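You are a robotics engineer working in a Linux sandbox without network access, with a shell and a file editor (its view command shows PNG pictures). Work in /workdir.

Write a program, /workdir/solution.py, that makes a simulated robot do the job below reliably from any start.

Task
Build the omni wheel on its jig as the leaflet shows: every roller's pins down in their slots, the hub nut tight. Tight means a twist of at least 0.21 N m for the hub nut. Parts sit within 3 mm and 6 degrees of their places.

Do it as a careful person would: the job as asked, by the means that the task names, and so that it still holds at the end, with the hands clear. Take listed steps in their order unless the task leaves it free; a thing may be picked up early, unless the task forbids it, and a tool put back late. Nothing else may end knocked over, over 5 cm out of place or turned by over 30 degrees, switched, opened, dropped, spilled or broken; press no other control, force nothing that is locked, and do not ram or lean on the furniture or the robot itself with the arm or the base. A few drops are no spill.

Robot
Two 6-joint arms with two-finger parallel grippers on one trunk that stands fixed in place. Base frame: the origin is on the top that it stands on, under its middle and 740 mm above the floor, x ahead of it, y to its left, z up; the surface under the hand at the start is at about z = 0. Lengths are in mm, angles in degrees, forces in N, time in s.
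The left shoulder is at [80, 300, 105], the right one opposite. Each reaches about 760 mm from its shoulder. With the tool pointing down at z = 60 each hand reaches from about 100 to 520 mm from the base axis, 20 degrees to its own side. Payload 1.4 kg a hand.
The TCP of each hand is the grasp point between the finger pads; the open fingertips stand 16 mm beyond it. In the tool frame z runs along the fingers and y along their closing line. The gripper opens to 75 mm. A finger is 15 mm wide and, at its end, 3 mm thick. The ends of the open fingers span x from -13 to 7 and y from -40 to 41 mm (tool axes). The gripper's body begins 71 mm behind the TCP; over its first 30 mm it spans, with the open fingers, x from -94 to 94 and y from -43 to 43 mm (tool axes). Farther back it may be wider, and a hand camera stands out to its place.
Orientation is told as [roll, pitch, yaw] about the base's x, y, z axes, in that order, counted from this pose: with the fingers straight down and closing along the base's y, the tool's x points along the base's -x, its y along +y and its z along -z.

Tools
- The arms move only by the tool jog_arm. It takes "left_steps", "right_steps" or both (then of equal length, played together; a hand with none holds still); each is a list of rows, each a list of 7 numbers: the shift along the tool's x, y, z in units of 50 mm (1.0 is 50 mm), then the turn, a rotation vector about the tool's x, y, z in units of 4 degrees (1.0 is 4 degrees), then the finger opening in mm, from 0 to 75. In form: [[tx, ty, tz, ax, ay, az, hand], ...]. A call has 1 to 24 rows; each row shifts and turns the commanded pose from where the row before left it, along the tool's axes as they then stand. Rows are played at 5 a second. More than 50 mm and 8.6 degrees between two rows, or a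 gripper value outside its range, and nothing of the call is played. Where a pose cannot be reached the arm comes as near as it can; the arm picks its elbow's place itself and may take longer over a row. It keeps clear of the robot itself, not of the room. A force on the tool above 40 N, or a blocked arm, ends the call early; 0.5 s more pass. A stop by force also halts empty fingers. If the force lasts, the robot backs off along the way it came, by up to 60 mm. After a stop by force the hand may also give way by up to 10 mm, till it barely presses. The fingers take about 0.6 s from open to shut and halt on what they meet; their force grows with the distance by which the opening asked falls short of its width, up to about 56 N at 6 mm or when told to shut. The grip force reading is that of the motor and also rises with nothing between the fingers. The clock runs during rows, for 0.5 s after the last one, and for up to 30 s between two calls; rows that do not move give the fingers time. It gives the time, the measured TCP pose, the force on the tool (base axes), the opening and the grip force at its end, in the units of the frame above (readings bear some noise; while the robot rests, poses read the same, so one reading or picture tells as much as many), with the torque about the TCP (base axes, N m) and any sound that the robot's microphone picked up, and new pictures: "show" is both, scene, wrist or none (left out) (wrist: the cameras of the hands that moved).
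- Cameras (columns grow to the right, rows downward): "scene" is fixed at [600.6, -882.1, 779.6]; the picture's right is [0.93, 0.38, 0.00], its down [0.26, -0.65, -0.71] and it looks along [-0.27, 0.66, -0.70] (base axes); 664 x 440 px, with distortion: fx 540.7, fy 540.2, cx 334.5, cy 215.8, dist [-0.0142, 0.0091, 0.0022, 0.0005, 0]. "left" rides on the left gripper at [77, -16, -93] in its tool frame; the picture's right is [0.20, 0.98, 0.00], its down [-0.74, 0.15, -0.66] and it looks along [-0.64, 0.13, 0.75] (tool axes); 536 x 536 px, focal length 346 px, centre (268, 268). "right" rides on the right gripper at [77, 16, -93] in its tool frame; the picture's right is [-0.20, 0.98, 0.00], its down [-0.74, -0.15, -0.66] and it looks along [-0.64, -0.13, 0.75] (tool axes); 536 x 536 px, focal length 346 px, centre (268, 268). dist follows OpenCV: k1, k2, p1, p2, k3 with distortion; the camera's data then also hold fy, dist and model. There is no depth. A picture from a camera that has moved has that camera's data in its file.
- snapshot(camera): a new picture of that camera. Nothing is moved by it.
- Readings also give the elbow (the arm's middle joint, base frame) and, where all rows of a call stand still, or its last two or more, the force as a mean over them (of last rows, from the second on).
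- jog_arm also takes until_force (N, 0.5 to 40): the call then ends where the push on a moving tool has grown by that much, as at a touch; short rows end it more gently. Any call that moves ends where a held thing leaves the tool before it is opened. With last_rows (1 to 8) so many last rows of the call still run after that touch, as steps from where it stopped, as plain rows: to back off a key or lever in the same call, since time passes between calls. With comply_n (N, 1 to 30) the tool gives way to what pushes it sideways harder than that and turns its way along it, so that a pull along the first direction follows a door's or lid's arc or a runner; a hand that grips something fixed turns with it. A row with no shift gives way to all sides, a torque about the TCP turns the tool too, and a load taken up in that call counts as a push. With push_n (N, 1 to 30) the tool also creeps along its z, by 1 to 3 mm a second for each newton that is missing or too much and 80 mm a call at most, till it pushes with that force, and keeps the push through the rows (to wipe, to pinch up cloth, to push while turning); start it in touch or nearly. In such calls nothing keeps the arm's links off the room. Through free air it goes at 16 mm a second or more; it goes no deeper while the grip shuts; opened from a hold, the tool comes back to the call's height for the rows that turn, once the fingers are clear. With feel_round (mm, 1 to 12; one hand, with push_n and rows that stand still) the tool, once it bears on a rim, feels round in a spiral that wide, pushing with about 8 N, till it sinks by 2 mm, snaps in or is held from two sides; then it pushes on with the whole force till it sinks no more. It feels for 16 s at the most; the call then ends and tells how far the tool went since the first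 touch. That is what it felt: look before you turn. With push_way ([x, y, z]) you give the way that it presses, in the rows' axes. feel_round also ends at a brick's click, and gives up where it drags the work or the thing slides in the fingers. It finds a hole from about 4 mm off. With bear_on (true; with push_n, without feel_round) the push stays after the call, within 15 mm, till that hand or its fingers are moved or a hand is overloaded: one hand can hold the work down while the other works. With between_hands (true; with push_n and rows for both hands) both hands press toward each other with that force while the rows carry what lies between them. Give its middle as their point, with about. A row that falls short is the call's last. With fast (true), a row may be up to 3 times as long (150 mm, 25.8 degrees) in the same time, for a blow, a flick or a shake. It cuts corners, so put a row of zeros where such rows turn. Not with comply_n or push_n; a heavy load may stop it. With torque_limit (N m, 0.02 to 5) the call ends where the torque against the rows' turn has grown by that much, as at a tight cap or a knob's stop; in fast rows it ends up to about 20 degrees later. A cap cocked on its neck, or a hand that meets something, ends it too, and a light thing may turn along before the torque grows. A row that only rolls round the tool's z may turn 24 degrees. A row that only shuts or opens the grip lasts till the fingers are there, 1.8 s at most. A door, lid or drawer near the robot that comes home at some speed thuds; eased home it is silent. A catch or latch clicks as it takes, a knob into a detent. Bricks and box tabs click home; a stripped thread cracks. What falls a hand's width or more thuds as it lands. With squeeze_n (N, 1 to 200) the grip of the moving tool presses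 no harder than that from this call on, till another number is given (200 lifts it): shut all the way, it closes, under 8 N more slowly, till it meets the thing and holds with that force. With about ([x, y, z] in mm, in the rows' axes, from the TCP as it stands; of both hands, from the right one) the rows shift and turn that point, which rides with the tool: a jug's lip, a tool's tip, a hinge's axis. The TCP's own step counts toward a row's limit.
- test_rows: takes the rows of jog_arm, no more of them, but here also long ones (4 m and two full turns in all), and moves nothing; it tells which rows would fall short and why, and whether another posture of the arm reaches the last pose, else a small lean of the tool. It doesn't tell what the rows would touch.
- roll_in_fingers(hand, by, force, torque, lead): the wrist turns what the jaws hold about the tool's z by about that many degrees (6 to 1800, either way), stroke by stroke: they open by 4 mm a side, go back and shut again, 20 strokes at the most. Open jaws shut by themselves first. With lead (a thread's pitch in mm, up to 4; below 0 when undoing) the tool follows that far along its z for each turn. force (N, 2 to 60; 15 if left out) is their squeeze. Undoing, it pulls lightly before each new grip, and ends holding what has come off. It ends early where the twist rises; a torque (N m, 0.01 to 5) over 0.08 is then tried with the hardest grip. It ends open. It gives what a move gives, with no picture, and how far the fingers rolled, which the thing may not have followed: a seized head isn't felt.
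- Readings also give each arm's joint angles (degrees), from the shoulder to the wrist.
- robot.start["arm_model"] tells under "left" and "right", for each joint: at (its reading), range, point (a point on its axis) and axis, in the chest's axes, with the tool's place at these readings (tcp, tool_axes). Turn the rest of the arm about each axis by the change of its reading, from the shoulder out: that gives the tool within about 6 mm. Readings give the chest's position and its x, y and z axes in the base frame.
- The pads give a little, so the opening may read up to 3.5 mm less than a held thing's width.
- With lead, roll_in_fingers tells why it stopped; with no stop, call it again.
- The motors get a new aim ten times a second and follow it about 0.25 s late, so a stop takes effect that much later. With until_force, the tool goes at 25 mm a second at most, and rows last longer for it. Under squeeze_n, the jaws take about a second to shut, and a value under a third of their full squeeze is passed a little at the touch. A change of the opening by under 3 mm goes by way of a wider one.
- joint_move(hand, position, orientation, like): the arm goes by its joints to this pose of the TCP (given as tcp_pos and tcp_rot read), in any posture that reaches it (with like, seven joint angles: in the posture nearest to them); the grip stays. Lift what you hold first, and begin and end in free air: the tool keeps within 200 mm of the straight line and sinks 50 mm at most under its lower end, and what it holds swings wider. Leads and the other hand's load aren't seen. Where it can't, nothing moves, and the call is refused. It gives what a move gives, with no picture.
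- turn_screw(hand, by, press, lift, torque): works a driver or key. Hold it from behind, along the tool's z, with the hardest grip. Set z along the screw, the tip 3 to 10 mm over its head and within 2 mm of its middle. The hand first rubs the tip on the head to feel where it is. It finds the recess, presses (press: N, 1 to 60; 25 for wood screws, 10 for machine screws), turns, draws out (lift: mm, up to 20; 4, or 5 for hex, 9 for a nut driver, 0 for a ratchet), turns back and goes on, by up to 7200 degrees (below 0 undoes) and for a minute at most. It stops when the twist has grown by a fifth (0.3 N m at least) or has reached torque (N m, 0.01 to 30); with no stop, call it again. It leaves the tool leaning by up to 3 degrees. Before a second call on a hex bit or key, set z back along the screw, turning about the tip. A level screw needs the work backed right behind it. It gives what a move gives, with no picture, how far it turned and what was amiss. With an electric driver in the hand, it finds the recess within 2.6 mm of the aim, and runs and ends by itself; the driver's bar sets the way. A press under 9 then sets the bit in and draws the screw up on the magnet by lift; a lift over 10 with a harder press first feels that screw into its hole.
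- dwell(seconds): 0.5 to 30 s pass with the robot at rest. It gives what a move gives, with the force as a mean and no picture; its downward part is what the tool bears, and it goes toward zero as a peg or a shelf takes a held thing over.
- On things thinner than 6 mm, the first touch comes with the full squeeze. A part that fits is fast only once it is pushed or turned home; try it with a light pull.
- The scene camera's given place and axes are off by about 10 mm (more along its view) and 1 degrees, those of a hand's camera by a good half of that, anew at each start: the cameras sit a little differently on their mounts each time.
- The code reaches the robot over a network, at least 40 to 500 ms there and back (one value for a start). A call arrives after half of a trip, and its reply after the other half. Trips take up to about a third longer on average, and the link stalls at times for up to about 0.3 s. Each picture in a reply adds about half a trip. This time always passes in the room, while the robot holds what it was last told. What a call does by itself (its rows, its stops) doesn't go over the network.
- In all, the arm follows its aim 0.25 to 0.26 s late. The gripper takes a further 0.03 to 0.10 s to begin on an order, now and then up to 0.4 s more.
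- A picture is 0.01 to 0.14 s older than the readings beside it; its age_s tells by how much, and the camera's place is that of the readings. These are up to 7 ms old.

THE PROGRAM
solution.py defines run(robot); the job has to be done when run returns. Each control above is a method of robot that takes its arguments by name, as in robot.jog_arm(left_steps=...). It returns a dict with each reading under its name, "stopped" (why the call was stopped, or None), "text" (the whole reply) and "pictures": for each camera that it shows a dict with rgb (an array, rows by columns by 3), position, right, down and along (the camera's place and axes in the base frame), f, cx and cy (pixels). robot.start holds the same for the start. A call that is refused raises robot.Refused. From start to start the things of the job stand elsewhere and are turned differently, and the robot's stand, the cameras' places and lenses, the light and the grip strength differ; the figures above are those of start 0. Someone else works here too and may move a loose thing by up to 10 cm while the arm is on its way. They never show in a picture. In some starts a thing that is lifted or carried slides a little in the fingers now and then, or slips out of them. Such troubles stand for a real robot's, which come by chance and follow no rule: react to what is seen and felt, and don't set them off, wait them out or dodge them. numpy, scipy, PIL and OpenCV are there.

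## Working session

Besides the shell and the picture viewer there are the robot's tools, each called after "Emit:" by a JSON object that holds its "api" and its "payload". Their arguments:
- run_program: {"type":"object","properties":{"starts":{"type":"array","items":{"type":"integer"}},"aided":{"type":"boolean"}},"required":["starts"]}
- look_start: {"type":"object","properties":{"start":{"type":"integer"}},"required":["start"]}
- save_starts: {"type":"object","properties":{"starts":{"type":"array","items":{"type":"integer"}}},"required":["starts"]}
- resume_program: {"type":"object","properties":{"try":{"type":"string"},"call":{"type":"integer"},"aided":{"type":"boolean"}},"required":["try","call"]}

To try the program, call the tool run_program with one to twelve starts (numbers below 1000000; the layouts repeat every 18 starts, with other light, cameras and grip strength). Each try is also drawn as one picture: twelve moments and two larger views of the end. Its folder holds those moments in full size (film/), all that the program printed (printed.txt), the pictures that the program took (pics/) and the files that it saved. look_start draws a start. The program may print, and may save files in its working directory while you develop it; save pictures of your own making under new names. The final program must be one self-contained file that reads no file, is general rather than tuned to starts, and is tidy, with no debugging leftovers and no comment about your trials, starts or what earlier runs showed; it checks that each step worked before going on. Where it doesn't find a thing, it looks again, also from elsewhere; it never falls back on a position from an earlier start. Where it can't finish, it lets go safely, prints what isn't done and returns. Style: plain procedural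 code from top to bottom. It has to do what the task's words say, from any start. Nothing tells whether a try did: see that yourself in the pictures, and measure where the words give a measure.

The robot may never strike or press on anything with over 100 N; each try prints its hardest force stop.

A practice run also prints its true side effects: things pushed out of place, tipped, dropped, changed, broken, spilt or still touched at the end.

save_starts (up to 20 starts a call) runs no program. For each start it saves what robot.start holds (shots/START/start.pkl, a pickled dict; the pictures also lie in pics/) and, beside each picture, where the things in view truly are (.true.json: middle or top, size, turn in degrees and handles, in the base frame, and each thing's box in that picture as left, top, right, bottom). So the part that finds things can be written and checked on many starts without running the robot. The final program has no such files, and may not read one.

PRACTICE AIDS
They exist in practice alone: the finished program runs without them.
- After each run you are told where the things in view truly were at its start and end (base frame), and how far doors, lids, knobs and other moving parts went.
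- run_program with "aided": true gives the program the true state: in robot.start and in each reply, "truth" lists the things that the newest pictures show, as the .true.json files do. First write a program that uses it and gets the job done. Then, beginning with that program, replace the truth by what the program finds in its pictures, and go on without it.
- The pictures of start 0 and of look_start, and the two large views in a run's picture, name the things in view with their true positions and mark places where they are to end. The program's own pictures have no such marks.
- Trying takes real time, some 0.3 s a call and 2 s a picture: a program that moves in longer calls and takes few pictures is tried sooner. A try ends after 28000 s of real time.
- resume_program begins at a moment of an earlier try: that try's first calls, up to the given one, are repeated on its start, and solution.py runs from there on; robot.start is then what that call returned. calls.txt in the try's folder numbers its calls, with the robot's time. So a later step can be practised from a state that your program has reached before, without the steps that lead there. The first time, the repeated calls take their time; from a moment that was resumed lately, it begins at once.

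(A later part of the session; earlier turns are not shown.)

```bash
cd /workdir; cat src/a_base.py src/b_space.py
```

```text
"""Builds the omni wheel: five rollers, middle plate, five rollers, cover plate, hub nut.

Lengths are in mm and angles in degrees. A pose is a 4x4 matrix, a posture six joint angles.
"""
import cv2
import numpy as np
from scipy.optimize import least_squares, linear_sum_assignment
from scipy.sparse.csgraph import dijkstra
from scipy.spatial.transform import Rotation

ARM = {}      # for each hand: posture, motor aims, calibration, what it holds
WORLD = {}    # where the things were last seen


# ---------------------------------------------------------------- poses

def turn(axis, degrees):
    """Rotation about x, y or z (0, 1, 2)."""
    angle = np.radians(degrees)
    pose = np.zeros(np.shape(angle) + (4, 4)) + np.eye(4)
    i, j = (axis + 1) % 3, (axis + 2) % 3
    pose[..., i, i] = pose[..., j, j] = np.cos(angle)
    pose[..., j, i] = np.sin(angle)
    pose[..., i, j] = -np.sin(angle)
    return pose


def shift(x, y, z):
    pose = np.zeros(np.broadcast(x, y, z).shape + (4, 4)) + np.eye(4)
    pose[..., 0, 3], pose[..., 1, 3], pose[..., 2, 3] = x, y, z
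    return pose


def inverse(pose):
    return np.linalg.inv(pose)


def carry(pose, points):
    """The points of a frame, seen from outside of it."""
    return points @ np.swapaxes(pose[..., :3, :3], -1, -2) + pose[..., None, :3, 3]


def to_step(pose):
    """A pose as shift and rotation vector."""
    return np.r_[pose[:3, 3], Rotation.from_matrix(pose[:3, :3]).as_rotvec(degrees=True)]


def from_step(step):
    pose = shift(*step[:3])
    pose[:3, :3] = Rotation.from_rotvec(step[3:], degrees=True).as_matrix()
    return pose


def heading(pose):
    return np.degrees(np.arctan2(pose[1, 0], pose[0, 0]))


def level(pose, z):
    """The pose laid flat at this height."""
    return shift(pose[0, 3], pose[1, 3], z) @ turn(2, heading(pose))


def lean(pose):
    return np.degrees(np.arccos(np.clip(pose[..., 2, 2], -1, 1)))


def apart(a, b):
    """Level distance between two poses."""
    return np.linalg.norm((a - b)[..., :2, 3], axis=-1)


def grid(*values):
    """All combinations of the values, as flat arrays."""
    return [a.ravel().astype(float) for a in np.meshgrid(*values, indexing='ij')]


def unit(vectors):
    return vectors / np.maximum(np.linalg.norm(vectors, axis=-1, keepdims=True), 1e-9)


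def ring(radius, count):
    angle = np.arange(count) * 2 * np.pi / count
    return radius * np.c_[np.cos(angle), np.sin(angle)]


def at_height(points, z):
    return np.c_[points, np.full(len(points), float(z))]


# ---------------------------------------------------------------- the parts

ROLLER_CIRCLE = 48.8      # from the shaft to a roller's axis
RIM = 58.6                # outer radius of the spoke plates
JIG_TOP = 41.0
HUB_FACE = 55.0           # top of the hub's spokes above the bench
MIDDLE_FACE = 22.9        # top of the middle plate's spokes above its underside
COVER_TOP = 19.6
SHAFT_STEP = 95.0         # where the plain shaft ends and the thread begins
SHAFT_TOP = 116.0
THREAD_START = 7.0        # the nut slides down the shaft to this height above the cover
NUT_RADIUS, NUT_HEIGHT = 15.0, 15.0
NUT_MIDDLE = 9.3          # of its knurled body, above the end of its collar
BARREL, BARREL_END, BARREL_HALF = 11.0, 8.65, 16.5
PIN_DEPTH = 4.0           # a seated roller's axis below the face with the slots
IN_HOLDER = 16.0          # a roller's axis above the bench in its holder

NAMES = {'roller': 'roller', 'middle': 'middle plate', 'cover': 'cover plate', 'nut': 'nut'}
PLACES = {'hub': np.eye(4), 'middle': shift(0, 0, HUB_FACE) @ turn(2, 36),
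          'cover': shift(0, 0, HUB_FACE + MIDDLE_FACE) @ turn(2, 36), 'nut': shift(0, 0, HUB_FACE + MIDDLE_FACE + COVER_TOP)}
NUT_RIMS = np.vstack([at_height(ring(radius, 36), z) for radius, z in ((7.8, 0), (NUT_RADIUS, 4), (NUT_RADIUS, NUT_HEIGHT))])


def star(slots):
    """Outline of five spokes with their heads. The gaps for the rollers lie at 0, 72, ... degrees."""
    spoke = turn(2, 36)[:2, :2]
    half = [spoke @ [15.5, -3.85], spoke @ [47.9, -3.85], [41, 17.3]]
    if slots:
        half += [[45.9, 17.3], [45.9, 22.9], [51.7, 22.9], [51.7, 17.3]]
    half = np.array(half + [RIM * turn(2, a)[:2, 0] for a in (17.2, 26.6)])
    mirror = spoke @ np.diag([1, -1]) @ spoke.T
    one = np.vstack([[16, 0], half, RIM * spoke[:, 0], half[::-1] @ mirror])
    return np.vstack([one @ turn(2, 72 * k)[:2, :2].T for k in range(5)])


# Each shape is a stack of prisms: outline, from z, to z, and the edges that show
# (b: bottom, t: top, u: upright corners, s: the sides of a round one, h: rim of a hole).
SHAPES = {
    'hub': [(star(False), 41.15, 49.5, 'b'), (star(True), 49.5, HUB_FACE, 'tu'),
            (ring(6, 24), HUB_FACE, SHAFT_STEP, 's'), (ring(4, 24), SHAFT_STEP, SHAFT_TOP, '')],
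    'middle': [(star(False) @ turn(2, 36)[:2, :2].T, 0, 8.5, 'btu'), (star(False), 8.5, 17.4, 'b'),
               (star(True), 17.4, MIDDLE_FACE, 'tu'), (ring(13, 48), MIDDLE_FACE, 31.3, 'ts'),
               (ring(6.28, 24), 31.3, 31.3, 'h')],
    'cover': [(star(False), 0, 8.3, 'btu'), (ring(17.4, 48), 8.3, COVER_TOP, 'ts'),
              (ring(6.27, 24), COVER_TOP, COVER_TOP, 'h')],
    'nut': [(ring(14.9, 48), 4.0, 14.2, 'bts'), (ring(14.1, 48), 14.2, NUT_HEIGHT, 't')],
    'collar': [(ring(7.8, 40), 0, 4.0, 'bt')],
}


# ---------------------------------------------------------------- the arms

HANDS = ('left', 'right')
OTHER = {'left': 'right', 'right': 'left'}
BASE = {'left': (60, 300), 'right': (60, -300)}
LIMITS = {'left': np.array([[-173, -88, 20, -88, -88, -118], [148, 118, 175, 88, 88, 118]]),
          'right': np.array([[-148, -88, 20, -88, -88, -118], [173, 118, 175, 88, 88, 118]])}
DOWN = turn(1, 180)       # fingers down, closing along y
READY = np.array([0, 25, 74, 81, 0, 0.0])     # about this posture the readings of the TCP's place are true
FINGERTIP = 16.0


def links(hand, posture):
    """Frames of the upper arm, the forearm, the wrist and the tool."""
    q = np.moveaxis(np.asarray(posture, float), -1, 0)
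    upper = shift(*BASE[hand], 105) @ turn(2, q[0]) @ shift(20, 0, 0) @ turn(1, q[1])
    fore = upper @ shift(0, 0, 264) @ turn(1, q[2])
    wrist = fore @ shift(-60, 0, 245) @ turn(1, q[3])
    return upper, fore, wrist, wrist @ shift(0, 0, 74) @ turn(0, q[4]) @ turn(2, q[5]) @ shift(44, 0, 166.3)


def tool_at(hand, posture):
    return links(hand, posture)[3]


def posture_for(hand, pose):
    """Joint angles, elbow up, that bring the tool to this pose; the elbow is straight where it is too far."""
    centre = (pose @ np.array([-44, 0, -166.3, 1]))[..., :3] - [*BASE[hand], 105]
    swing = np.arctan2(centre[..., 1], centre[..., 0])
    rest = turn(2, -np.degrees(swing)) @ pose
    pitch = np.arctan2(rest[..., 0, 2], rest[..., 2, 2]) % (2 * np.pi)
    out = np.hypot(centre[..., 0], centre[..., 1]) - 20 - 74 * np.sin(pitch)
    up = centre[..., 2] - 74 * np.cos(pitch)
    fore = np.hypot(60, 245)
    bend = np.arccos(np.clip((out ** 2 + up ** 2 - 264 ** 2 - fore ** 2) / (2 * 264 * fore), -1, 1))
    shoulder = np.arctan2(out, up) - np.arctan2(fore * np.sin(bend), 264 + fore * np.cos(bend))
    elbow = bend + np.arctan2(60, 245)
    return np.degrees(np.stack([swing, shoulder, elbow, pitch - shoulder - elbow,
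                                -np.arcsin(np.clip(rest[..., 1, 2], -1, 1)),
                                np.arctan2(rest[..., 1, 0], rest[..., 1, 1])], -1))


def true_posture(hand, motors):
    """The posture that the arm is in when its motors read so."""
    return posture_for(hand, shift(*ARM[hand]['shift']) @ tool_at(hand, motors)) + ARM[hand]['offset']


def motors_for(hand, posture):
    return posture_for(hand, shift(*-ARM[hand]['shift']) @ tool_at(hand, posture - ARM[hand]['offset']))


def slack(hand, posture):
    """Degrees left till a joint's limit, or till the robot would refuse to come nearer to a shoulder or the mast."""
    motors = motors_for(hand, posture)
    to_limits = np.minimum(np.minimum(motors, posture) - LIMITS[hand][0], LIMITS[hand][1] - np.maximum(motors, posture))
    wrist, tool = links(hand, motors)[2:]
    points = np.concatenate([carry(tool, np.array([[82, 16 if hand == 'right' else -16, -99], [-44, 0, -166], [-80, 0, -90]])),
                             carry(wrist, np.array([[-70, 0, 65]]))], -2)
    mast = (13 - 0.34 * np.maximum(points[..., 2:] - 98, 0)) * [1, 0]
    keep_off = (BASE[hand], [84, 60, 0, 0]), (BASE[OTHER[hand]], [84, 100, 95, 84]), (mast, [42, 65, 45, 65])
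    room = np.min([np.linalg.norm(points[..., :2] - axis, axis=-1) - least for axis, least in keep_off], 0)
    return np.minimum(to_limits.min(-1), room.min(-1) / 3)


def posture_now(hand):
    return true_posture(hand, ARM[hand]['motors'])


def tool_now(hand):
    return tool_at(hand, posture_now(hand))


def azimuth(hand, point):
    return np.degrees(np.arctan2(point[1] - BASE[hand][1], point[0] - BASE[hand][0]))


# ---------------------------------------------------------------- what is in the way

def solid(pose, half, is_round=False, pad=0.0):
    """A box, or a cylinder along z, with these half sizes and a padding."""
    return pose, np.array(half, float), is_round, pad


def post(pose, radius, z0, z1):
    return solid(pose @ shift(0, 0, (z0 + z1) / 2), (radius, radius, (z1 - z0) / 2), True)


def roller_solid(pose):
    return solid(pose @ turn(1, 90), (BARREL - 0.5, BARREL - 0.5, BARREL_HALF + 2), True)


def star_solids(pose, z0, z1):
    out = []
    for angle in range(36, 360, 72):
        spoke = pose @ turn(2, angle) @ shift(0, 0, (z0 + z1) / 2)
        out.append(solid(spoke @ shift(25, 0, 0), (25, 4, (z1 - z0) / 2)))
        out.append(solid(spoke @ shift(51, 0, 0), (7, 15, (z1 - z0) / 2)))
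    return out


def loose_solids(kind, pose):
    if kind == 'roller':
        return [roller_solid(pose)]
    if kind == 'nut':
        return [post(pose, NUT_RADIUS, 0, NUT_HEIGHT)]
    if kind == 'middle':
        return [post(pose, RIM, 0, MIDDLE_FACE), post(pose, 13, 0, 31.3)]
    return [post(pose, RIM, 0, 8.3), post(pose, 17.4, 0, COVER_TOP)]


def wheel_solids():
    wheel, stage = WORLD['wheel'], WORLD['stage']
    out = [post(wheel, 68, 0, 8), post(wheel, 27, 0, 41), post(wheel, 6, 0, SHAFT_STEP), post(wheel, 4, 0, SHAFT_TOP)]
    face = wheel @ shift(0, 0, HUB_FACE)
    if stage == 'hub':
        out += star_solids(face, -14, 0) + [post(face, 16, -14, 0)]
    else:
        out += [post(face, RIM + 1, -14, 8.5), post(face, 13, 0, 31.3)]
        out += star_solids(face @ turn(2, 36), 8.5, MIDDLE_FACE)
    if stage == 'cover':
        out += loose_solids('cover', face @ shift(0, 0, MIDDLE_FACE))
    return out + [roller_solid(wheel @ seat(layer, k)) for layer, k in WORLD['seated']]


def seat(layer, k):
    """Place of a roller on the wheel: x along its axis, y towards the shaft."""
    z = HUB_FACE - PIN_DEPTH + layer * MIDDLE_FACE
    return turn(2, 72 * k + 36 * layer) @ shift(ROLLER_CIRCLE, 0, z) @ turn(2, 90)


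def leaflet_solids():
    """The leaflet and the wall behind it."""
    leaflet = WORLD['leaflet']
    return [solid(leaflet @ turn(0, -27) @ shift(0, 30, 150), (210, 30, 150), pad=7),
            solid(leaflet @ shift(0, 150, 130), (210, 45, 135), pad=7),
            solid(leaflet @ shift(0, 360, 400), (1500, 200, 600))]


def room_solids():
    """The camera mast, the arms' feet, the leaflet and the wall."""
    out = [post(shift(8, 0, 0), 47, 0, 45), post(shift(10, 0, 0), 32, 0, 110),
           post(shift(13, 0, 98) @ turn(1, -18.9), 20, 0, 500), solid(shift(-115, 0, 630), (60, 75, 75))]
    for hand in HANDS:
        out += [post(shift(*BASE[hand], 0), 48, 0, 100), solid(shift(*BASE[hand], 8), (38, 102, 10))]
    return out + (leaflet_solids() if WORLD['leaflet'] is not None else [])


def arm_solids(hand, posture):
    tool = tool_at(hand, posture)
    balls = [solid(shift(*centre), (0, 0, 0), pad=radius + 10) for centre, radius in zip(*arm_spheres(hand, posture)) if radius > 15]
    return balls + [solid(tool @ shift(-42, 0, -75), (52, 54, 27), pad=10), solid(tool @ shift(-18, 0, -16), (26, 46, 32), pad=10)]


def standing_solids(but=None):
    """All that stands on the bench, but for one loose thing."""
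    out = room_solids() + (wheel_solids() if WORLD['wheel'] is not None else [])
    for cradle in WORLD['cradles']:
        out.append(solid(cradle @ shift(0, 0, 1.5), (26, 24, 1.5)))
        out += [solid(cradle @ shift(x, 0, 7), (2.5, 24, 7)) for x in (-20, 20)]
    for thing in WORLD['loose']:
        if thing is not but:
            out += loose_solids(thing['kind'], thing['pose'])
    return out


def obstacles(hand):
    """All that this hand has to keep clear of."""
    return standing_solids() + arm_solids(OTHER[hand], posture_now(OTHER[hand]))


def arm_spheres(hand, posture):
    """Centres and radii of spheres that cover the arm and the gripper's body."""
    rim = [(x, y, -76, 6) for x in (-90, -65, -40, -15, 5) for y in (-40, 0, 40)]
    side = 16 if hand == 'right' else -16
    local = ([(0, 0, z, 38) for z in (90, 130, 170, 210)],
             [(0, 0, 0, 50)] + [(-55, 0, z, 42) for z in (30, 80, 135, 190, 245)],
             [(0, 0, 60, 45), (-70, 0, 65, 42)],
             rim + [(-44, 0, -125, 42), (-80, 0, -100, 22), (-44, 28, -98, 20), (-44, -28, -98, 20),
                    (0, 0, -98, 20), (40, side / 2, -98, 12), (82, side, -99, 21)])
    centres = [carry(frame, np.array(part, float)[:, :3]) for frame, part in zip(links(hand, posture), local)]
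    return np.concatenate(centres, -2), np.array([s[3] for part in local for s in part], float)


def finger_points(opening):
    """Points on the two fingers, in the tool's frame."""
    z, across, outer, side = grid([16, 11, 5, -3, -12, -25, -40, -56], [0, 0.3, 0.65, 1], [0, 1], [-1, 1])
    thick = np.interp(z, [-57, -12, 16], [26, 7.5, 2.7]) * (1 - 0.6 * across)
    far = -5.5 - 0.89 * np.maximum(14 - z, 0)
    return np.c_[7 + across * (far - 7), side * (opening / 2 + outer * thick), z]


def load_points(hand):
    """Points on what the hand holds, in the tool's frame."""
    held = ARM[hand]['held']
    if held is None:
        return np.zeros((0, 3))
    if held['kind'] == 'roller':
        points = np.vstack([at_height(ring(10, 6), z) for z in (-20, 0, 20)])[:, ::-1]
    elif held['kind'] == 'nut':
        points = NUT_RIMS[::4]
    else:
        points = np.vstack([at_height(ring(r, n), 0) for r, n in ((RIM, 24), (40, 16), (20, 8))])
    return carry(held['pose'], points)


def distances(centres, radii, solids):
    """For each set of spheres its distance from the bench and from each solid, up to 60 mm."""
    out = np.full((len(centres), len(solids) + 1), 60.0)
    out[:, 0] = np.minimum((centres[..., 2] - radii).min(1), 60)
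    low, high = (centres - radii[:, None]).min(1), (centres + radii[:, None]).max(1)
    for j, (pose, half, is_round, pad) in enumerate(solids):
        size = np.abs(pose[:3, :3]) @ half + pad + 30
        near = ((low < pose[:3, 3] + size) & (high > pose[:3, 3] - size)).all(1)
        if near.any():
            local = np.abs((centres[near] - pose[:3, 3]) @ pose[:3, :3])
            if is_round:
                local[..., 0], local[..., 1] = np.hypot(local[..., 0], local[..., 1]), 0
            beyond = local - half
            signed = np.linalg.norm(np.maximum(beyond, 0), axis=-1) + np.minimum(beyond.max(-1), 0)
            out[near, j + 1] = np.minimum((signed - radii).min(1) - pad, 60)
    return out


def gaps(hand, postures, opening, solids, loaded=False):
    """Distances of the arm, and of the fingers with their load, from the bench and each solid."""
    points = np.vstack([finger_points(opening), load_points(hand)]) if loaded else finger_points(opening)
    fingers = distances(carry(tool_at(hand, postures), points), np.zeros(len(points)), solids)
    return distances(*arm_spheres(hand, postures), solids), fingers


def way_is_free(hand, corners, opening, solids, margin):
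    """Whether a path keeps the margin; at its ends it may be as close as it has to be."""
    path = np.vstack([np.linspace(a, b, int(np.abs(b - a).max() / 2.5) + 2) for a, b in zip(corners, corners[1:])])
    room = slack(hand, path)
    if room.min() < min(room[0], room[-1], 2) - 1:
        return False
    gap = np.hstack(gaps(hand, path, opening, solids, loaded=True))
    gone = np.r_[0, np.cumsum(np.linalg.norm(np.diff(tool_at(hand, path)[:, :3, 3], axis=0), axis=1))][:, None]
    needed = np.minimum(gap[0] + np.clip(0.2 * gone - 3, -1.5, 99), gap[-1] + np.clip(0.2 * (gone[-1] - gone) - 3, -1.5, 99))
    margins = np.full(gap.shape[1], margin)
    margins[[0, len(solids) + 1]] += 25     # loose things may lie on the bench unseen
    return (gap >= np.minimum(needed, margins)).all()


def raised(hand, posture, height):
    """The posture with the shoulder drawn back until the tool is this high."""
    ladder = posture - np.outer(np.arange(0, 50, 1.5), [0, 1, 0, 0, 0, 0])
    return ladder[np.argmax(np.minimum(tool_at(hand, ladder)[:, 2, 3], height))]


def effort(change):
    """How long a change of posture takes, in degrees of the joint that matters most."""
    return (np.abs(change) * [1, 1.3, 1, 1, 1, 0.6]).max(-1)


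def search_way(hand, goal, opening, solids):
    """Corners of a free path that leads through postures strewn about, or None."""
    ends = [posture_now(hand), goal]
    strewn = np.random.uniform([-140, -55, 45, 20, -25, -100], [140, 35, 140, 85, 25, 100], (900, 6))
    near = [raised(hand, end, height) for end in ends for height in (110, 160, 220)]
    near += [posture_for(hand, tool_at(hand, end) @ shift(0, 0, -back)) for end in ends for back in (40, 80)]
    strewn = np.vstack([near, strewn, np.repeat(near, 12, 0) + np.random.normal(0, 12, (12 * len(near), 6))])
    strewn = strewn[slack(hand, strewn) > 3]
    room = np.hstack(gaps(hand, strewn, opening, solids, loaded=True))
    nodes = np.vstack([ends, strewn[(room.min(1) > 20) & (room[:, [0, len(solids) + 1]].min(1) > 45)]])
    lengths, free = effort(nodes[:, None] - nodes), set()
    lengths = np.where(lengths < 70, lengths + lengths ** 2 / 100 + 5, 0)
    for _ in range(250):
        onward, way = dijkstra(lengths, indices=1, return_predecessors=True)[1], [0]
        while onward[way[-1]] >= 0:
            way.append(onward[way[-1]])
        for a, b in set(zip(way, way[1:])) - free:
            if not way_is_free(hand, nodes[[a, b]], opening, solids, 14):
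                lengths[a, b] = lengths[b, a] = 0
            else:
                free.add((a, b))
        if set(zip(way, way[1:])) <= free:
            return list(nodes[way[1:]]) or None
    return None


def find_way(hand, goal, opening):
    """Corners of a free path from the present posture to the goal, or None."""
    start, solids = posture_now(hand), obstacles(hand)
    ways = [[start, goal]]
    for height in (110, 160, 200, 250):
        a, b = raised(hand, start, height), raised(hand, goal, height)
        ways += [[start, a, b, goal], [start, a, goal], [start, b, goal]]
    a, b = raised(hand, start, 190), raised(hand, goal, 190)
    for shoulder, elbow, wrist in ((-20, 115, 70), (-35, 125, 75), (-20, 90, 60), (-10, 60, 60), (-45, 100, 70)):
        for roll in (goal[5], start[5], 0, 90, -90):
            folded = [np.array([q[0], shoulder, elbow, wrist, 0, roll]) for q in (start, goal)]
            ways += [[start, a, *folded, b, goal], [start, *folded, b, goal], [start, a, *folded, goal]]
    ways.sort(key=lambda way: effort(np.diff(way, axis=0)).sum())
    for margin in (24, 14):
        for way in ways:
            if way_is_free(hand, way, opening, solids, margin):
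                return way[1:]
    return search_way(hand, goal, opening, solids)
```

```bash
cd /workdir; cat src/d_move.py src/z_dbg.py
```

```text
# ---------------------------------------------------------------- moving

FRICTION = np.array([0.3, 0.75, 0.55, 0.35, 0.3, 0.3])    # how far each joint trails its aim
SHAKE = (1, -0.85, 0.7, -0.55, 0.4, -0.25, 0.1, 0)
TREMOR = np.array([0, 0, 0, 0.7, 0.7, 0.8])               # a shake of the wrist that frees it from its friction
WRIST, SHOULDER_AND_WRIST = [3, 4, 5], [1, 3, 4, 5]


def read_pose(reply, hand):
    pose = shift(*reply[hand + '_tcp_pos'])
    pose[:3, :3] = Rotation.from_euler('xyz', reply[hand + '_tcp_rot'], degrees=True).as_matrix()
    return pose @ DOWN


def note(reply):
    """Takes over the readings of a reply."""
    for hand in HANDS:
        angles = np.delete(reply[hand + '_joint angles'], 2) - [0, 0, 0, 0, 90, 0]
        angles *= [-1, 1, 1, 1, -1, -1] if hand == 'left' else 1
        ARM[hand]['motors'] = angles + 0.3 * np.clip(posture_for(hand, read_pose(reply, hand)) - angles, -0.2, 0.2)
        ARM[hand]['opening'] = reply[hand + '_opening']
        ARM[hand]['force'], ARM[hand]['torque'] = np.array(reply[hand + '_wrist_force']), np.array(reply[hand + '_torque'])
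    WORLD['time'] = reply['time']  #DBG
    for k in reply:  #DBG
        if any(w in k for w in ('sound', 'heard', 'micro')): log('SOUND', k, reply[k])  #DBG


def take_aim(reply, hand):
    """After a stop the robot's aim is the pose that it measured."""
    ARM[hand]['aim'] = posture_for(hand, read_pose(reply, hand))


def free_joints(robot, hand, reply):
    """Brings back a joint that was pushed past its end, from where no row would move the arm."""
    inside = np.clip(ARM[hand]['aim'], LIMITS[hand][0] + 3, LIMITS[hand][1] - 3)
    if np.abs(inside - ARM[hand]['aim']).max() > 3.2:
        pose = tool_at(hand, inside) @ DOWN
        angles = Rotation.from_matrix(pose[:3, :3]).as_euler('xyz', degrees=True)
        log('FREE JOINTS', ARM[hand]['aim'])  #DBG
        note(robot.joint_move(hand=hand, position=pose[:3, 3].tolist(), orientation=angles.tolist(), like=list(reply[hand + '_joint angles'])))
        ARM[hand]['aim'] = inside


def play(robot, hand, aims, opening=None, **options):
    """Plays motor aims, each in one row or as many as it needs. Tells whether all were played."""
    arm = ARM[hand]
    if opening is not None:
        arm['grip'] = float(opening)
    path = [arm['aim']]
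    for aim in np.clip(aims, LIMITS[hand][0] + 0.3, LIMITS[hand][1] - 0.3):
        probe = tool_at(hand, np.linspace(path[-1], aim, 7))
        steps = 6 * np.array([to_step(inverse(a) @ b) for a, b in zip(probe, probe[1:])])
        count = max(np.linalg.norm(steps[:, :3], axis=1).max() / 44, np.linalg.norm(steps[:, 3:], axis=1).max() / 7.8,
                    np.abs(aim - path[-1]).max() / 9)
        path += list(np.linspace(path[-1], aim, int(count) + 2)[1:])
    poses = tool_at(hand, np.array(path))
    rows = [(to_step(inverse(a) @ b) / [50, 50, 50, 4, 4, 4]).tolist() + [arm['grip']] for a, b in zip(poses, poses[1:])]
    for first in range(0, len(rows), 24):
        reply = robot.jog_arm(**{hand + '_steps': rows[first:first + 24]}, **options)
        note(reply)
        if reply['stopped'] or any('out of reach' in key for key in reply):
            log('STOP', reply['stopped'], [k for k in reply if 'reach' in k], ARM[hand]['opening'], ARM[hand]['force'])  #DBG
            take_aim(reply, hand)
            free_joints(robot, hand, reply)
            return False
    arm['aim'] = path[-1]
    return True


def glide(robot, hand, corners, opening=None, shake=None, touch=False, **options):
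    """Goes through these postures, each joint aimed as far ahead as its friction holds it back.

    Unless the move may end in touch, what it is off by corrects the aim, which wanders over many calls.
    """
    arm = ARM[hand]
    here, aims = arm['motors'], []
    if not corners:
        return False
    for goal in motors_for(hand, np.array(corners)):
        lead = FRICTION * np.clip((goal - here) / 0.06, -1, 1)
        aims += [here + 0.8 * lead] * (not aims) + [goal + lead]
        here = goal
    if shake is None:
        aims += [aims[-1], aims[-1], here]
    else:
        aims += [np.where(shake > 0, here + shake * k, aims[-1] if i < 2 else here) for i, k in enumerate(SHAKE)]
    before = arm['motors']  #DBG
    done = play(robot, hand, aims, opening, **options)
    if done and not touch:
        arm['aim'] = arm['aim'] + 0.2 * np.clip(arm['motors'] - here, -0.8, 0.8)
    MOVES.append((hand, before, motors_for(hand, corners[-2]) if len(corners) > 1 else before, here, arm['motors'], shake, touch))  #DBG
    return done or (not touch and effort(arm['motors'] - here) < 2.5)


def along(hand, poses):
    """Postures for these poses of the tool, as far as the arm gets."""
    postures = posture_for(hand, poses)
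    return list(postures[np.logical_and.accumulate(slack(hand, postures) > 0.5)])


def straight(hand, goal, step=12):
    """Postures along the straight line from the tool's pose to the goal."""
    start = tool_now(hand)
    way = to_step(inverse(start) @ goal)
    count = int(max(np.linalg.norm(way[:3]), 3 * np.linalg.norm(way[3:])) / step) + 1
    return along(hand, np.array([start @ from_step(way * (k + 1) / count) for k in range(count)]))


def move(robot, hand, goal, opening=None, **options):
    """Goes straight to a pose. Tells whether it got there."""
    postures = straight(hand, goal)
    return glide(robot, hand, postures, opening, **options) and np.allclose(tool_at(hand, postures[-1]), goal, atol=0.1)


def solve(hand, target, point, joints, tilt_weight=0.05):
    """The posture, differing in these joints only, that brings a frame on the tool to the target."""
    posture, weights = posture_now(hand), np.array([1, 1, 1, tilt_weight, tilt_weight, 0.6])
    start = posture.copy()
    for _ in range(3):
        trials = np.vstack([posture, posture + 0.05 * np.eye(6)[joints]])
        misses = np.array([to_step(pose) for pose in inverse(target) @ tool_at(hand, trials) @ point]) * weights
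        if joints == WRIST:
            misses[:, 2] *= 0.05
        jacobian = (misses[1:] - misses[0]) / 0.05
        posture[joints] -= np.linalg.solve(jacobian @ jacobian.T + 0.01 * np.eye(len(joints)),
                                           jacobian @ misses[0] + 0.01 * (posture - start)[joints])
    return posture


def set_grip(robot, hand, opening, rows=2, **options):
    return play(robot, hand, [ARM[hand]['aim']] * rows, opening, **options)


def travel(robot, hand, goal, opening=None, onward=None):
    """Goes to a posture by a free path. Tells whether it got there.

    The other arm makes room for that, and for the pose to which the tool will go on.
    """
    other, width = OTHER[hand], max(opening or 0, ARM[hand]['opening'])
    stays = np.array([goal] if onward is None else [goal, posture_for(hand, onward)])
    room = min(gap[:, 1:].min() for gap in gaps(hand, stays, width, arm_solids(other, posture_now(other)), loaded=True))
    way = find_way(hand, goal, width) if room > 35 else None
    for elsewhere in (False, True):
        if way is None:
            passed = [*np.linspace(posture_now(hand), goal, 4), *stays[1:]]
            park(robot, other, [part for posture in passed for part in arm_solids(hand, posture)], elsewhere)
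            way = find_way(hand, goal, width)
    log('travel', hand, goal.round(), 'no way' if way is None else len(way))  #DBG
    ARM[hand]['parked'] = False
    return way is not None and glide(robot, hand, way, opening)


def park(robot, hand, clear_of=(), elsewhere=False):
    """Folds an arm away, clear of these solids, where it hides least of the work from the fixed camera."""
    arm = ARM[hand]
    if arm['parked'] and not clear_of and not elsewhere:
        return
    now, work = posture_now(hand), WORLD['leaflet'] @ shift(0, -200, 0)
    swing, roll, high = grid(np.arange(-70, 141, 10) * np.sign(BASE[hand][1]), (-80, 0, 80), (0, 1))
    postures = np.c_[swing, [-18, 110, 78, 0] + np.outer(high, [-10, -20, -10, 0]), roll]
    centres, radii = arm_spheres(hand, postures)
    spots = carry(work, at_height(np.stack(grid(np.arange(-400, 401, 80), np.arange(-240, 161, 80)), 1), 10))
    rays = unit(spots - WORLD['camera'])
    misses = np.linalg.norm(np.cross((centres - WORLD['camera'])[:, :, None], rays), axis=-1)
    hides = (misses < radii[:, None] + 25).any(1).sum(1)
    room, planned = (np.hstack(gaps(hand, postures, 75, solids, loaded=True)).min(1) for solids in (obstacles(hand), clear_of))
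    walled = np.hstack(gaps(hand, postures, 75, room_solids())).min(1) < 0
    passed = (swing - now[0]) * (swing[:, None] - swing) > 0
    crowding = np.maximum(420 - apart(tool_at(hand, postures), work), 0) / 12
    cost = hides + crowding + 3 * high + np.abs(postures - now).sum(1) / 60 + 2 * np.maximum(45 - np.minimum(room, planned), 0)
    cost += 2 * (passed & walled).sum(1) + 100 * elsewhere * (np.abs(swing - now[0]) < 35)
    for k in [k for k in np.argsort(cost) if room[k] > 12][:8]:
        way = find_way(hand, postures[k], arm['opening'])
        log('park', hand, postures[k], way is not None)  #DBG
        if way is not None and glide(robot, hand, way):
            break
    arm['parked'] = True


import pickle as _pk, time as _tm, os as _os, copy as _cp  #DBG
MOVES = []; _LOG = []; _SK = {}; _ST = {'calls': 0, 'n': 0}  #DBG
np.set_printoptions(suppress=True, linewidth=200, precision=int(_os.environ.get("PR",1)), floatmode='fixed')  #DBG
def log(*a):  #DBG
    line = f"{WORLD.get('time', 0):6.1f} c{_ST['calls']} p{_ST['n']} " + ' '.join(f'{x:.2f}' if isinstance(x, (float, np.floating)) else str(x) for x in a)  #DBG
    with open('log.txt', 'a') as f: f.write(line + '\n')  #DBG
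def sketch(view, pose, outline, tag):  #DBG
    if 'n' not in view: view['n'] = _ST['n']  #DBG
    _SK.setdefault(view['n'], []).append((tag, drawn(view, pose, outline)[1].astype('f2'), pose))  #DBG
class _Watch:  #DBG
    def __init__(s, r): s.r = r; s.start = r.start; s.Refused = r.Refused  #DBG
    def __getattr__(s, name):  #DBG
        def call(**kw):  #DBG
            _ST['calls'] += 1; out = getattr(s.r, name)(**kw)  #DBG
            if name == 'snapshot':  #DBG
                _ST['truth'] = out.get('truth')  #DBG
                _ST['n'] += 1; pic = out['pictures'][kw['camera']]  #DBG
                cv2.imwrite(f"v{_ST['n']:03d}.png", pic['rgb'][..., ::-1])  #DBG
                _LOG.append((_ST['n'], kw['camera'], {k: v for k, v in pic.items() if k != 'rgb'}, _cp.deepcopy(ARM), _cp.deepcopy({k: v for k, v in WORLD.items() if k not in ('edges', 'scene')})))  #DBG
            return out  #DBG
        return call  #DBG
def true(name): return [(t['centre'], t['yaw']) for t in (_ST.get('truth') or []) if t['name'] == name] if isinstance(_ST.get('truth'), list) else str(_ST.get('truth'))[:300]  #DBG
def watch(robot): return _Watch(robot)  #DBG
def checkpoint(robot, tag):  #DBG
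    _ST['tag'] = tag; log('CHECKPOINT', tag, f'cpu {_tm.process_time():.0f}'); _pk.dump((ARM, dict(WORLD, edges={}), _ST), open(f"cp{_ST['calls']}.pkl", 'wb')); dump()  #DBG
def resumed(robot):  #DBG
    if not RESUME: return False  #DBG
    a, w, s = _pk.loads(RESUME); ARM.update(a); WORLD.update(w); _ST.update(s); WORLD['edges'] = {}; [x.setdefault('lead', LEAD) for x in a.values()]; return True  #DBG
def dump(): _pk.dump((MOVES, _LOG, _SK), open('dbg.pkl', 'wb'))  #DBG
def _skip(f, done):  #DBG
    return lambda *a: None if done(*a) else f(*a)  #DBG
_run = run  #DBG
def run(robot):  #DBG
    global set_up, find_wheel, add_layer, add_part  #DBG
    robot = watch(robot)  #DBG
    if resumed(robot):  #DBG
        set_up = find_wheel = lambda r: None  #DBG
        add_layer = _skip(add_layer, lambda r, l, k: WORLD['stage'] in (k, 'cover'))  #DBG
        if _ST.get('tag') == 'tighten': add_part = lambda r, k: True  #DBG
    try:  #DBG
        _run(robot); checkpoint(robot, 'end')  #DBG
    finally: dump()  #DBG
```

```bash
cd /workdir; sed -n 1,300p src/g_job.py
```

```text
# ---------------------------------------------------------------- taking and putting

def see_loose(view, thing):
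    """Measures a loose thing that the hand has come to. Tells whether it is about where it was."""
    before = thing['pose']
    if thing['kind'] == 'roller':
        tilt = 6 if on_wheel(before) or not lies_flat(thing) else 0.3
        pose, share = or_propped(view, *fit_roller(view, before, [8, 8, 6, 0.1, tilt, 10], (20, 12, 8, 5, 3)))
        sketch(view, pose, roller_outline(view), f'r{share:.2f}')  #DBG
        pose = pose if share > 0.7 else None
    else:
        pose = fit_shape(view, thing['kind'], before)
    if pose is not None and thing['kind'] == 'nut':
        pose = either_way_up(view, pose)
    if pose is None:
        thing['sure'] = False
        scan(view, (thing['kind'],))
        return False
    if thing['kind'] == 'roller' and in_holder(before) and lean(pose) < 7:
        moved = shift(*(pose - before)[:2, 3], 0)
        WORLD['cradles'] = [moved @ cradle if in_row(before, cradle) else cradle for cradle in WORLD['cradles']]
        for other in WORLD['loose']:
            if other['kind'] == 'roller' and in_row(before, other['pose']):
                other['pose'] = moved @ other['pose']
    thing['pose'] = pose
    return apart(pose, before) < 16 and abs(heading(inverse(before) @ pose)) < 12 and lean(inverse(before) @ pose) < 15


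def holding(hand):
    held = ARM[hand]['held']
    return held is not None and ARM[hand]['opening'] > (9 if held['kind'] == 'nut' else 15)


def see_held(view, bare=True):
    """Measures how the hand holds its load. Tells whether it could."""
    held = ARM[view['hand']]['held']
    guess = view['tool'] @ held['pose']
    if held['kind'] == 'roller':
        pose, share = fit_roller(view, guess, [2, 1, 2, 0.1, 2, 2], (), bare)
        if share < 0.85:
            fits = [fit_roller(view, guess @ turn(1, pitch), [4, 1.5, 4, 0.1, 6, 2], (14, 9, 5, 3), bare) for pitch in (0, 15, -15)]
            pose, share = max([(pose, share + 0.05)] + fits, key=lambda f: f[1])
        sketch(view, pose, roller_outline(view, bare), f'held {share:.2f}')  #DBG
        pose = upright(pose, -view['tool'][:3, 2]) if share > 0.6 else None
    else:
        pose = fit_shape(view, held['kind'], guess)
    if pose is not None:
        held['pose'] = inverse(view['tool']) @ pose
    return pose is not None


def settle_on(robot, hand, target, point, tolerance, rounds=3):
    """Trims the posture, by the readings, until a frame on the tool is at the target."""
    for _ in range(rounds):
        miss = to_step(inverse(target) @ tool_now(hand) @ point)
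        if np.hypot(*miss[:2]) < tolerance and abs(miss[2]) < 1.6 * tolerance and abs(miss[5]) < 2 * tolerance:
            return
        glide(robot, hand, [solve(hand, target, point, SHOULDER_AND_WRIST if abs(miss[2]) > tolerance else WRIST)])


def let_go(robot, hand, loose=True):
    """Opens the fingers and draws back along them. What they held is then to be looked for there."""
    held = ARM[hand]['held']
    if loose:
        pose = level(tool_now(hand) @ held['pose'], BARREL * (held['kind'] == 'roller'))
        WORLD['loose'].append({'kind': held['kind'], 'pose': pose, 'sure': False, 'failed': 0})
    set_grip(robot, hand, max(WIDTH[held['kind']], ARM[hand]['opening']) + 7, 3)
    ARM[hand]['held'] = None
    move(robot, hand, tool_now(hand) @ shift(0, 0, -28))


def approach(robot, hand, thing, tool, opening, back, over):
    """Brings the tool near a pose at a thing: so far back along the fingers and so far over it.

    Gives that pose as the thing is seen from there, or None.
    """
    grip = inverse(resting(thing)) @ tool
    hovers = posture_for(hand, shift(0, 0, over) @ tool @ shift(0, 0, -np.arange(44 - over // 2, 20, -4)))
    thing['failed'] += 1
    if not travel(robot, hand, hovers[np.argmax(slack(hand, hovers) > 2)], opening, tool):
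        return shun(hand, tool)
    for nearer in (True, False):
        if not see_loose(look(robot, hand), thing):
            log('take: not where it was')  #DBG
            return None if thing['sure'] else shun(hand, tool)
        goal = (level(thing['pose'], thing['pose'][2, 3]) if lies_flat(thing) else thing['pose']) @ grip
        log('take', thing['kind'], to_step(inverse(goal) @ tool_now(hand)), 'at', thing['pose'][:3, 3], thing['pose'][2, :3])  #DBG
        if nearer:
            move(robot, hand, shift(0, 0, over) @ goal @ shift(0, 0, -back))
    return goal


def close_in(robot, hand, goal):
    """Brings the fingertips the last bit of the way."""
    pinch = shift(*(goal @ [0, 0, 11, 1])[:3])
    if np.linalg.norm((goal - tool_now(hand))[:3, 3]) > 12:
        move(robot, hand, goal)
    settle_on(robot, hand, pinch, inverse(goal) @ pinch, 0.9, 4)
    log('take settled', to_step(inverse(pinch) @ tool_now(hand) @ inverse(goal) @ pinch), posture_now(hand))  #DBG


def take(robot, hand, thing, hold):
    """Picks a thing up. Tells whether the hand now holds it."""
    kind, arm = thing['kind'], ARM[hand]
    held = holds(thing)[0][hold]
    tools, cost = (a[hold] for a in take_costs(hand, thing))
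    if not np.isfinite(cost.min()):
        return False
    spare, back, over = (8, 20, 0) if kind == 'roller' else (16, 0, 8)
    goal = approach(robot, hand, thing, tools[cost.argmin()], WIDTH[kind] + spare, back, over)
    if goal is None:
        return False
    close_in(robot, hand, goal)
    set_grip(robot, hand, 0, squeeze_n=SQUEEZE[kind])
    WORLD['loose'] = [t for t in WORLD['loose'] if t is not thing]
    arm['held'], goal = {'kind': kind, 'pose': held}, tool_now(hand)
    if holding(hand):
        move(robot, hand, shift(0, 0, put_rise(kind, thing['pose'])) @ goal)
    if holding(hand) and see_held(look(robot, hand)):
        log('held', arm['opening'], to_step(inverse(held) @ arm['held']['pose']))  #DBG
        arm['held']['from'] = goal @ arm['held']['pose']
        return True
    log('take: not held', arm['opening'])  #DBG
    shun(hand, goal)
    if holding(hand):
        move(robot, hand, goal, touch=True)
    let_go(robot, hand)
    return False


def draw_nearer(robot, thing):
    """Slides a thing that is too far to take towards an arm. Seen from afar, it may seem farther than it is."""
    plan = plan_pull(thing, 0) or plan_pull(thing, 12) or plan_pull(thing, 24)
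    if plan is None:
        raise RuntimeError(f"the {NAMES[thing['kind']]} is out of reach")
    (hand, tool, pull), pinched = plan, thing['kind'] in ('middle', 'cover')
    prepare(robot, hand)
    goal = approach(robot, hand, thing, tool, PINCH_OPENING if pinched else 1, 20, 0 if pinched else 14)
    if goal is None:
        return
    if pinched:
        close_in(robot, hand, goal)
        set_grip(robot, hand, 0, squeeze_n=20)
        goal = tool_now(hand)
    else:
        move(robot, hand, shift(0, 0, 14) @ goal)
        goal = shift(0, 0, -3) @ goal
        move(robot, hand, goal, touch=True)
    look(robot, hand)  #DBG
    glide(robot, hand, along(hand, shift(*np.outer(pull[:3, 3], np.linspace(0.1, 1, 16))) @ goal), touch=True)
    look(robot, hand)  #DBG
    log('pulled', to_step(inverse(pull @ goal) @ tool_now(hand)), ARM[hand]['opening'], ARM[hand]['force'])  #DBG
    if pinched:
        set_grip(robot, hand, PINCH_OPENING, 3)
    move(robot, hand, shift(0, 0, 30) @ tool_now(hand))
    thing.update(pose=pull @ thing['pose'], sure=False, failed=0)


def carry_over(robot, hand, place):
    """Carries the load to above a place. Gives the turn with which it will go there, or None."""
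    held = ARM[hand]['held']
    tools, cost = (a[0] for a in put_costs(hand, held['kind'], place, held['pose'][None]))
    for k in np.argsort(cost)[:3]:
        above = shift(0, 0, put_rise(held['kind'], place)) @ tools[k]
        if np.isfinite(cost[k]) and holding(hand) and travel(robot, hand, posture_for(hand, above), onward=tools[k]) and holding(hand):
            return spins(held['kind'])[0][k]
        if holding(hand):
            shun(hand, tools[k] if np.isfinite(cost[k]) else held['from'] @ inverse(held['pose']))
    return None


def set_down(robot, hand, places):
    """Lays the load at the first of these places that the hand can bring it to, or else back where it was taken."""
    held = ARM[hand]['held']
    for place in places:
        spin = carry_over(robot, hand, place)
        if spin is not None:
            place = place @ spin
            break
    else:
        place = held['from']
        above = posture_for(hand, shift(0, 0, put_rise(held['kind'], place)) @ place @ inverse(held['pose']))
        if holding(hand) and not (slack(hand, above) > 0 and travel(robot, hand, above)) and holding(hand):
            raise RuntimeError(f"the {NAMES[held['kind']]} cannot be laid down")
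    if holding(hand):
        settle_on(robot, hand, shift(0, 0, put_rise(held['kind'], place)) @ place, held['pose'], 1)
        see_held(look(robot, hand))
        move(robot, hand, shift(0, 0, -2) @ place @ inverse(held['pose']), shake=TREMOR, touch=True)
        look(robot, hand)  #DBG
    let_go(robot, hand)
    look(robot, hand)  #DBG


def put_aside(robot, hand):
    """Lays a load that could not be mounted on the bench, or a roller back in its holder, to be taken anew."""
    held, places = ARM[hand]['held'], []
    log('PUT ASIDE', holding(hand))  #DBG
    if holding(hand):
        move(robot, hand, shift(0, 0, max(put_rise(held['kind'], tool_now(hand) @ held['pose']), 10)) @ tool_now(hand))
    if holding(hand) and not (held['kind'] == 'roller' and in_holder(held['from'])):
        places = sorted(bare_spots(held['kind']), key=lambda place: put_costs(hand, held['kind'], place, held['pose'][None])[1].min())
    set_down(robot, hand, places[:6])


def right_nut(robot, thing):
    """Takes a toppled nut and sets it down a stage nearer to upright.

    From its face it goes onto its rim, and from there to a tilt at which it falls onto its collar.
    Where neither can be done, it goes to a handier place as it lies.
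    """
    survey(robot, ())
    spots = sorted(bare_spots('nut'), key=lambda spot: apart(spot, thing['pose']) / 4 + min(
        abs(np.linalg.norm(spot[:2, 3] - BASE[hand]) - 330) for hand in HANDS))
    ways = [(tilt, spot @ turn(2, yaw) @ grounded(turn(1, tilt))) for spot in spots[:18:3] for yaw in range(0, 360, 30) for tilt in RIGHTING]
    if not ways:
        raise RuntimeError('there is no room to right the toppled nut')
    costs = transfer_costs([thing], [place for _, place in ways], thing)[0] + np.reshape([RIGHTING[tilt] for tilt, _ in ways], (-1, 1, 1))
    if not np.isfinite(costs).any():
        return thing.update(sure=False, failed=0)
    way, side, hold = np.unravel_index(costs.argmin(), costs.shape)
    log('RIGHTING', lean(thing['pose']), '->', ways[way][0], costs.min(), HANDS[side], hold, ways[way][1][:3, 3])  #DBG
    prepare(robot, HANDS[side])
    if take(robot, HANDS[side], thing, hold):
        set_down(robot, HANDS[side], [ways[k][1] for k in np.argsort(costs[:, side, hold])[:6]])


def fetch(robot, kind, slots, later=()):
    """Takes a thing that suits one of the slots, leaving those that the later slots need.

    Gives the hand and the slot's index, or None if it has to be tried again.
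    """
    things = find_loose(robot, kind)
    things = [thing for thing in things if on_wheel(thing['pose'])] or things
    costs = transfer_costs(things, [WORLD['wheel'] @ slot for slot in [*slots, *later]], things[0] if len(things) == 1 else None)
    best = costs.min((2, 3))
    due = np.arange(best.shape[1]) < len(slots)
    pairs = zip(*linear_sum_assignment(np.minimum(best, 200) * (1 + 0.1 * due) - 1000 * due))
    row, index = min((pair for pair in pairs if pair[1] < len(slots)), key=lambda pair: best[pair])
    thing, costs, spots = things[row], costs[row, index] - 8 * things[row]['failed'], None
    log('PLAN', kind, costs.min(), thing['pose'][:3, 3], index)  #DBG
    easiest = min(take_costs(hand, thing)[1].min() for hand in HANDS)
    far = min(np.linalg.norm(thing['pose'][:2, 3] - BASE[hand]) for hand in HANDS) > 580
    if far and easiest > 2 * AWKWARD and not in_holder(thing['pose']):
        return draw_nearer(robot, thing)
    if toppled(thing):
        return right_nut(robot, thing)
    if costs.min() > AWKWARD * (4 if kind == 'roller' else 1):     # on the bare bench a roller may roll away
        survey(robot, ())
        places = bare_spots(kind)
        if places:
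            first = transfer_costs([dict(thing, failed=0)], places, thing)[0]
            second = transfer_costs([dict(thing, pose=place, failed=0) for place in places], [WORLD['wheel'] @ slots[index]], thing)[:, 0]
            total = first.min((1, 2)) + second.min((1, 2))
            log('RELAY', total.min(), places[total.argmin()][:3, 3])  #DBG
            if total.min() < costs.min() - 4:
                costs, spots = first[total.argmin()], [places[k] for k in np.argsort(total)[:6]]
    if not np.isfinite(costs.min()):
        log('NOPLAN')  #DBG
        for other in WORLD['loose']:
            if apart(other['pose'], thing['pose']) < 110:
                other.update(sure=False, failed=0)
        WORLD['cradles'] = [cradle for cradle in WORLD['cradles'] if not 10 < apart(cradle, thing['pose']) < 110]
        return None
    side, hold = np.unravel_index(costs.argmin(), costs.shape)
    hand = HANDS[side]
    prepare(robot, hand)
    if not take(robot, hand, thing, hold):
        return None
    if spots is not None:
        return set_down(robot, hand, spots)
    return hand, index


# ---------------------------------------------------------------- mounting

LEAD = 1.0                # a held roller looks farther from the camera than it is: by about so much along its axis
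NUDGES = np.array([[0, 0], [0.7, 0], [-0.7, 0], [0, 0.7], [0, -0.7], [1.3, 0], [-1.3, 0]])


def measure(robot, hand, slot, bare=True):
    """Looks at the load and the wheel. Gives the load's target, its frame on the tool and how far it is off."""
    view, held = look(robot, hand), ARM[hand]['held']
    see_held(view, bare)
    load = view['tool'] @ held['pose'] @ held['unrolled']
    if held['kind'] in ('roller', 'nut') or load[2, 3] > SHAFT_STEP + 5:     # lower down a plate hides the wheel
        see_wheel(view, [(held['kind'], load)] * (held['kind'] != 'roller'))
    if held['kind'] in ('roller', 'nut') and WORLD['seen by'] != hand:
        follow_wheel(view)
    target = WORLD['last seen'] @ slot
    miss = to_step(inverse(target) @ load)
    log('   miss', miss, 'held', to_step(held['pose'])[:3], 'wheel', to_step(WORLD['last seen']), ARM[hand]['force'], ARM[hand]['opening'])  #DBG
    return target, inverse(view['tool']) @ load, miss


def line_up(robot, hand, slot, height, tolerance):
    """Brings the load to this height right above its slot. Gives the last measurement, or None."""
    for tries_left in range(6, -1, -1):
        if not holding(hand):
            return None
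        target, point, miss = measure(robot, hand, slot)
```

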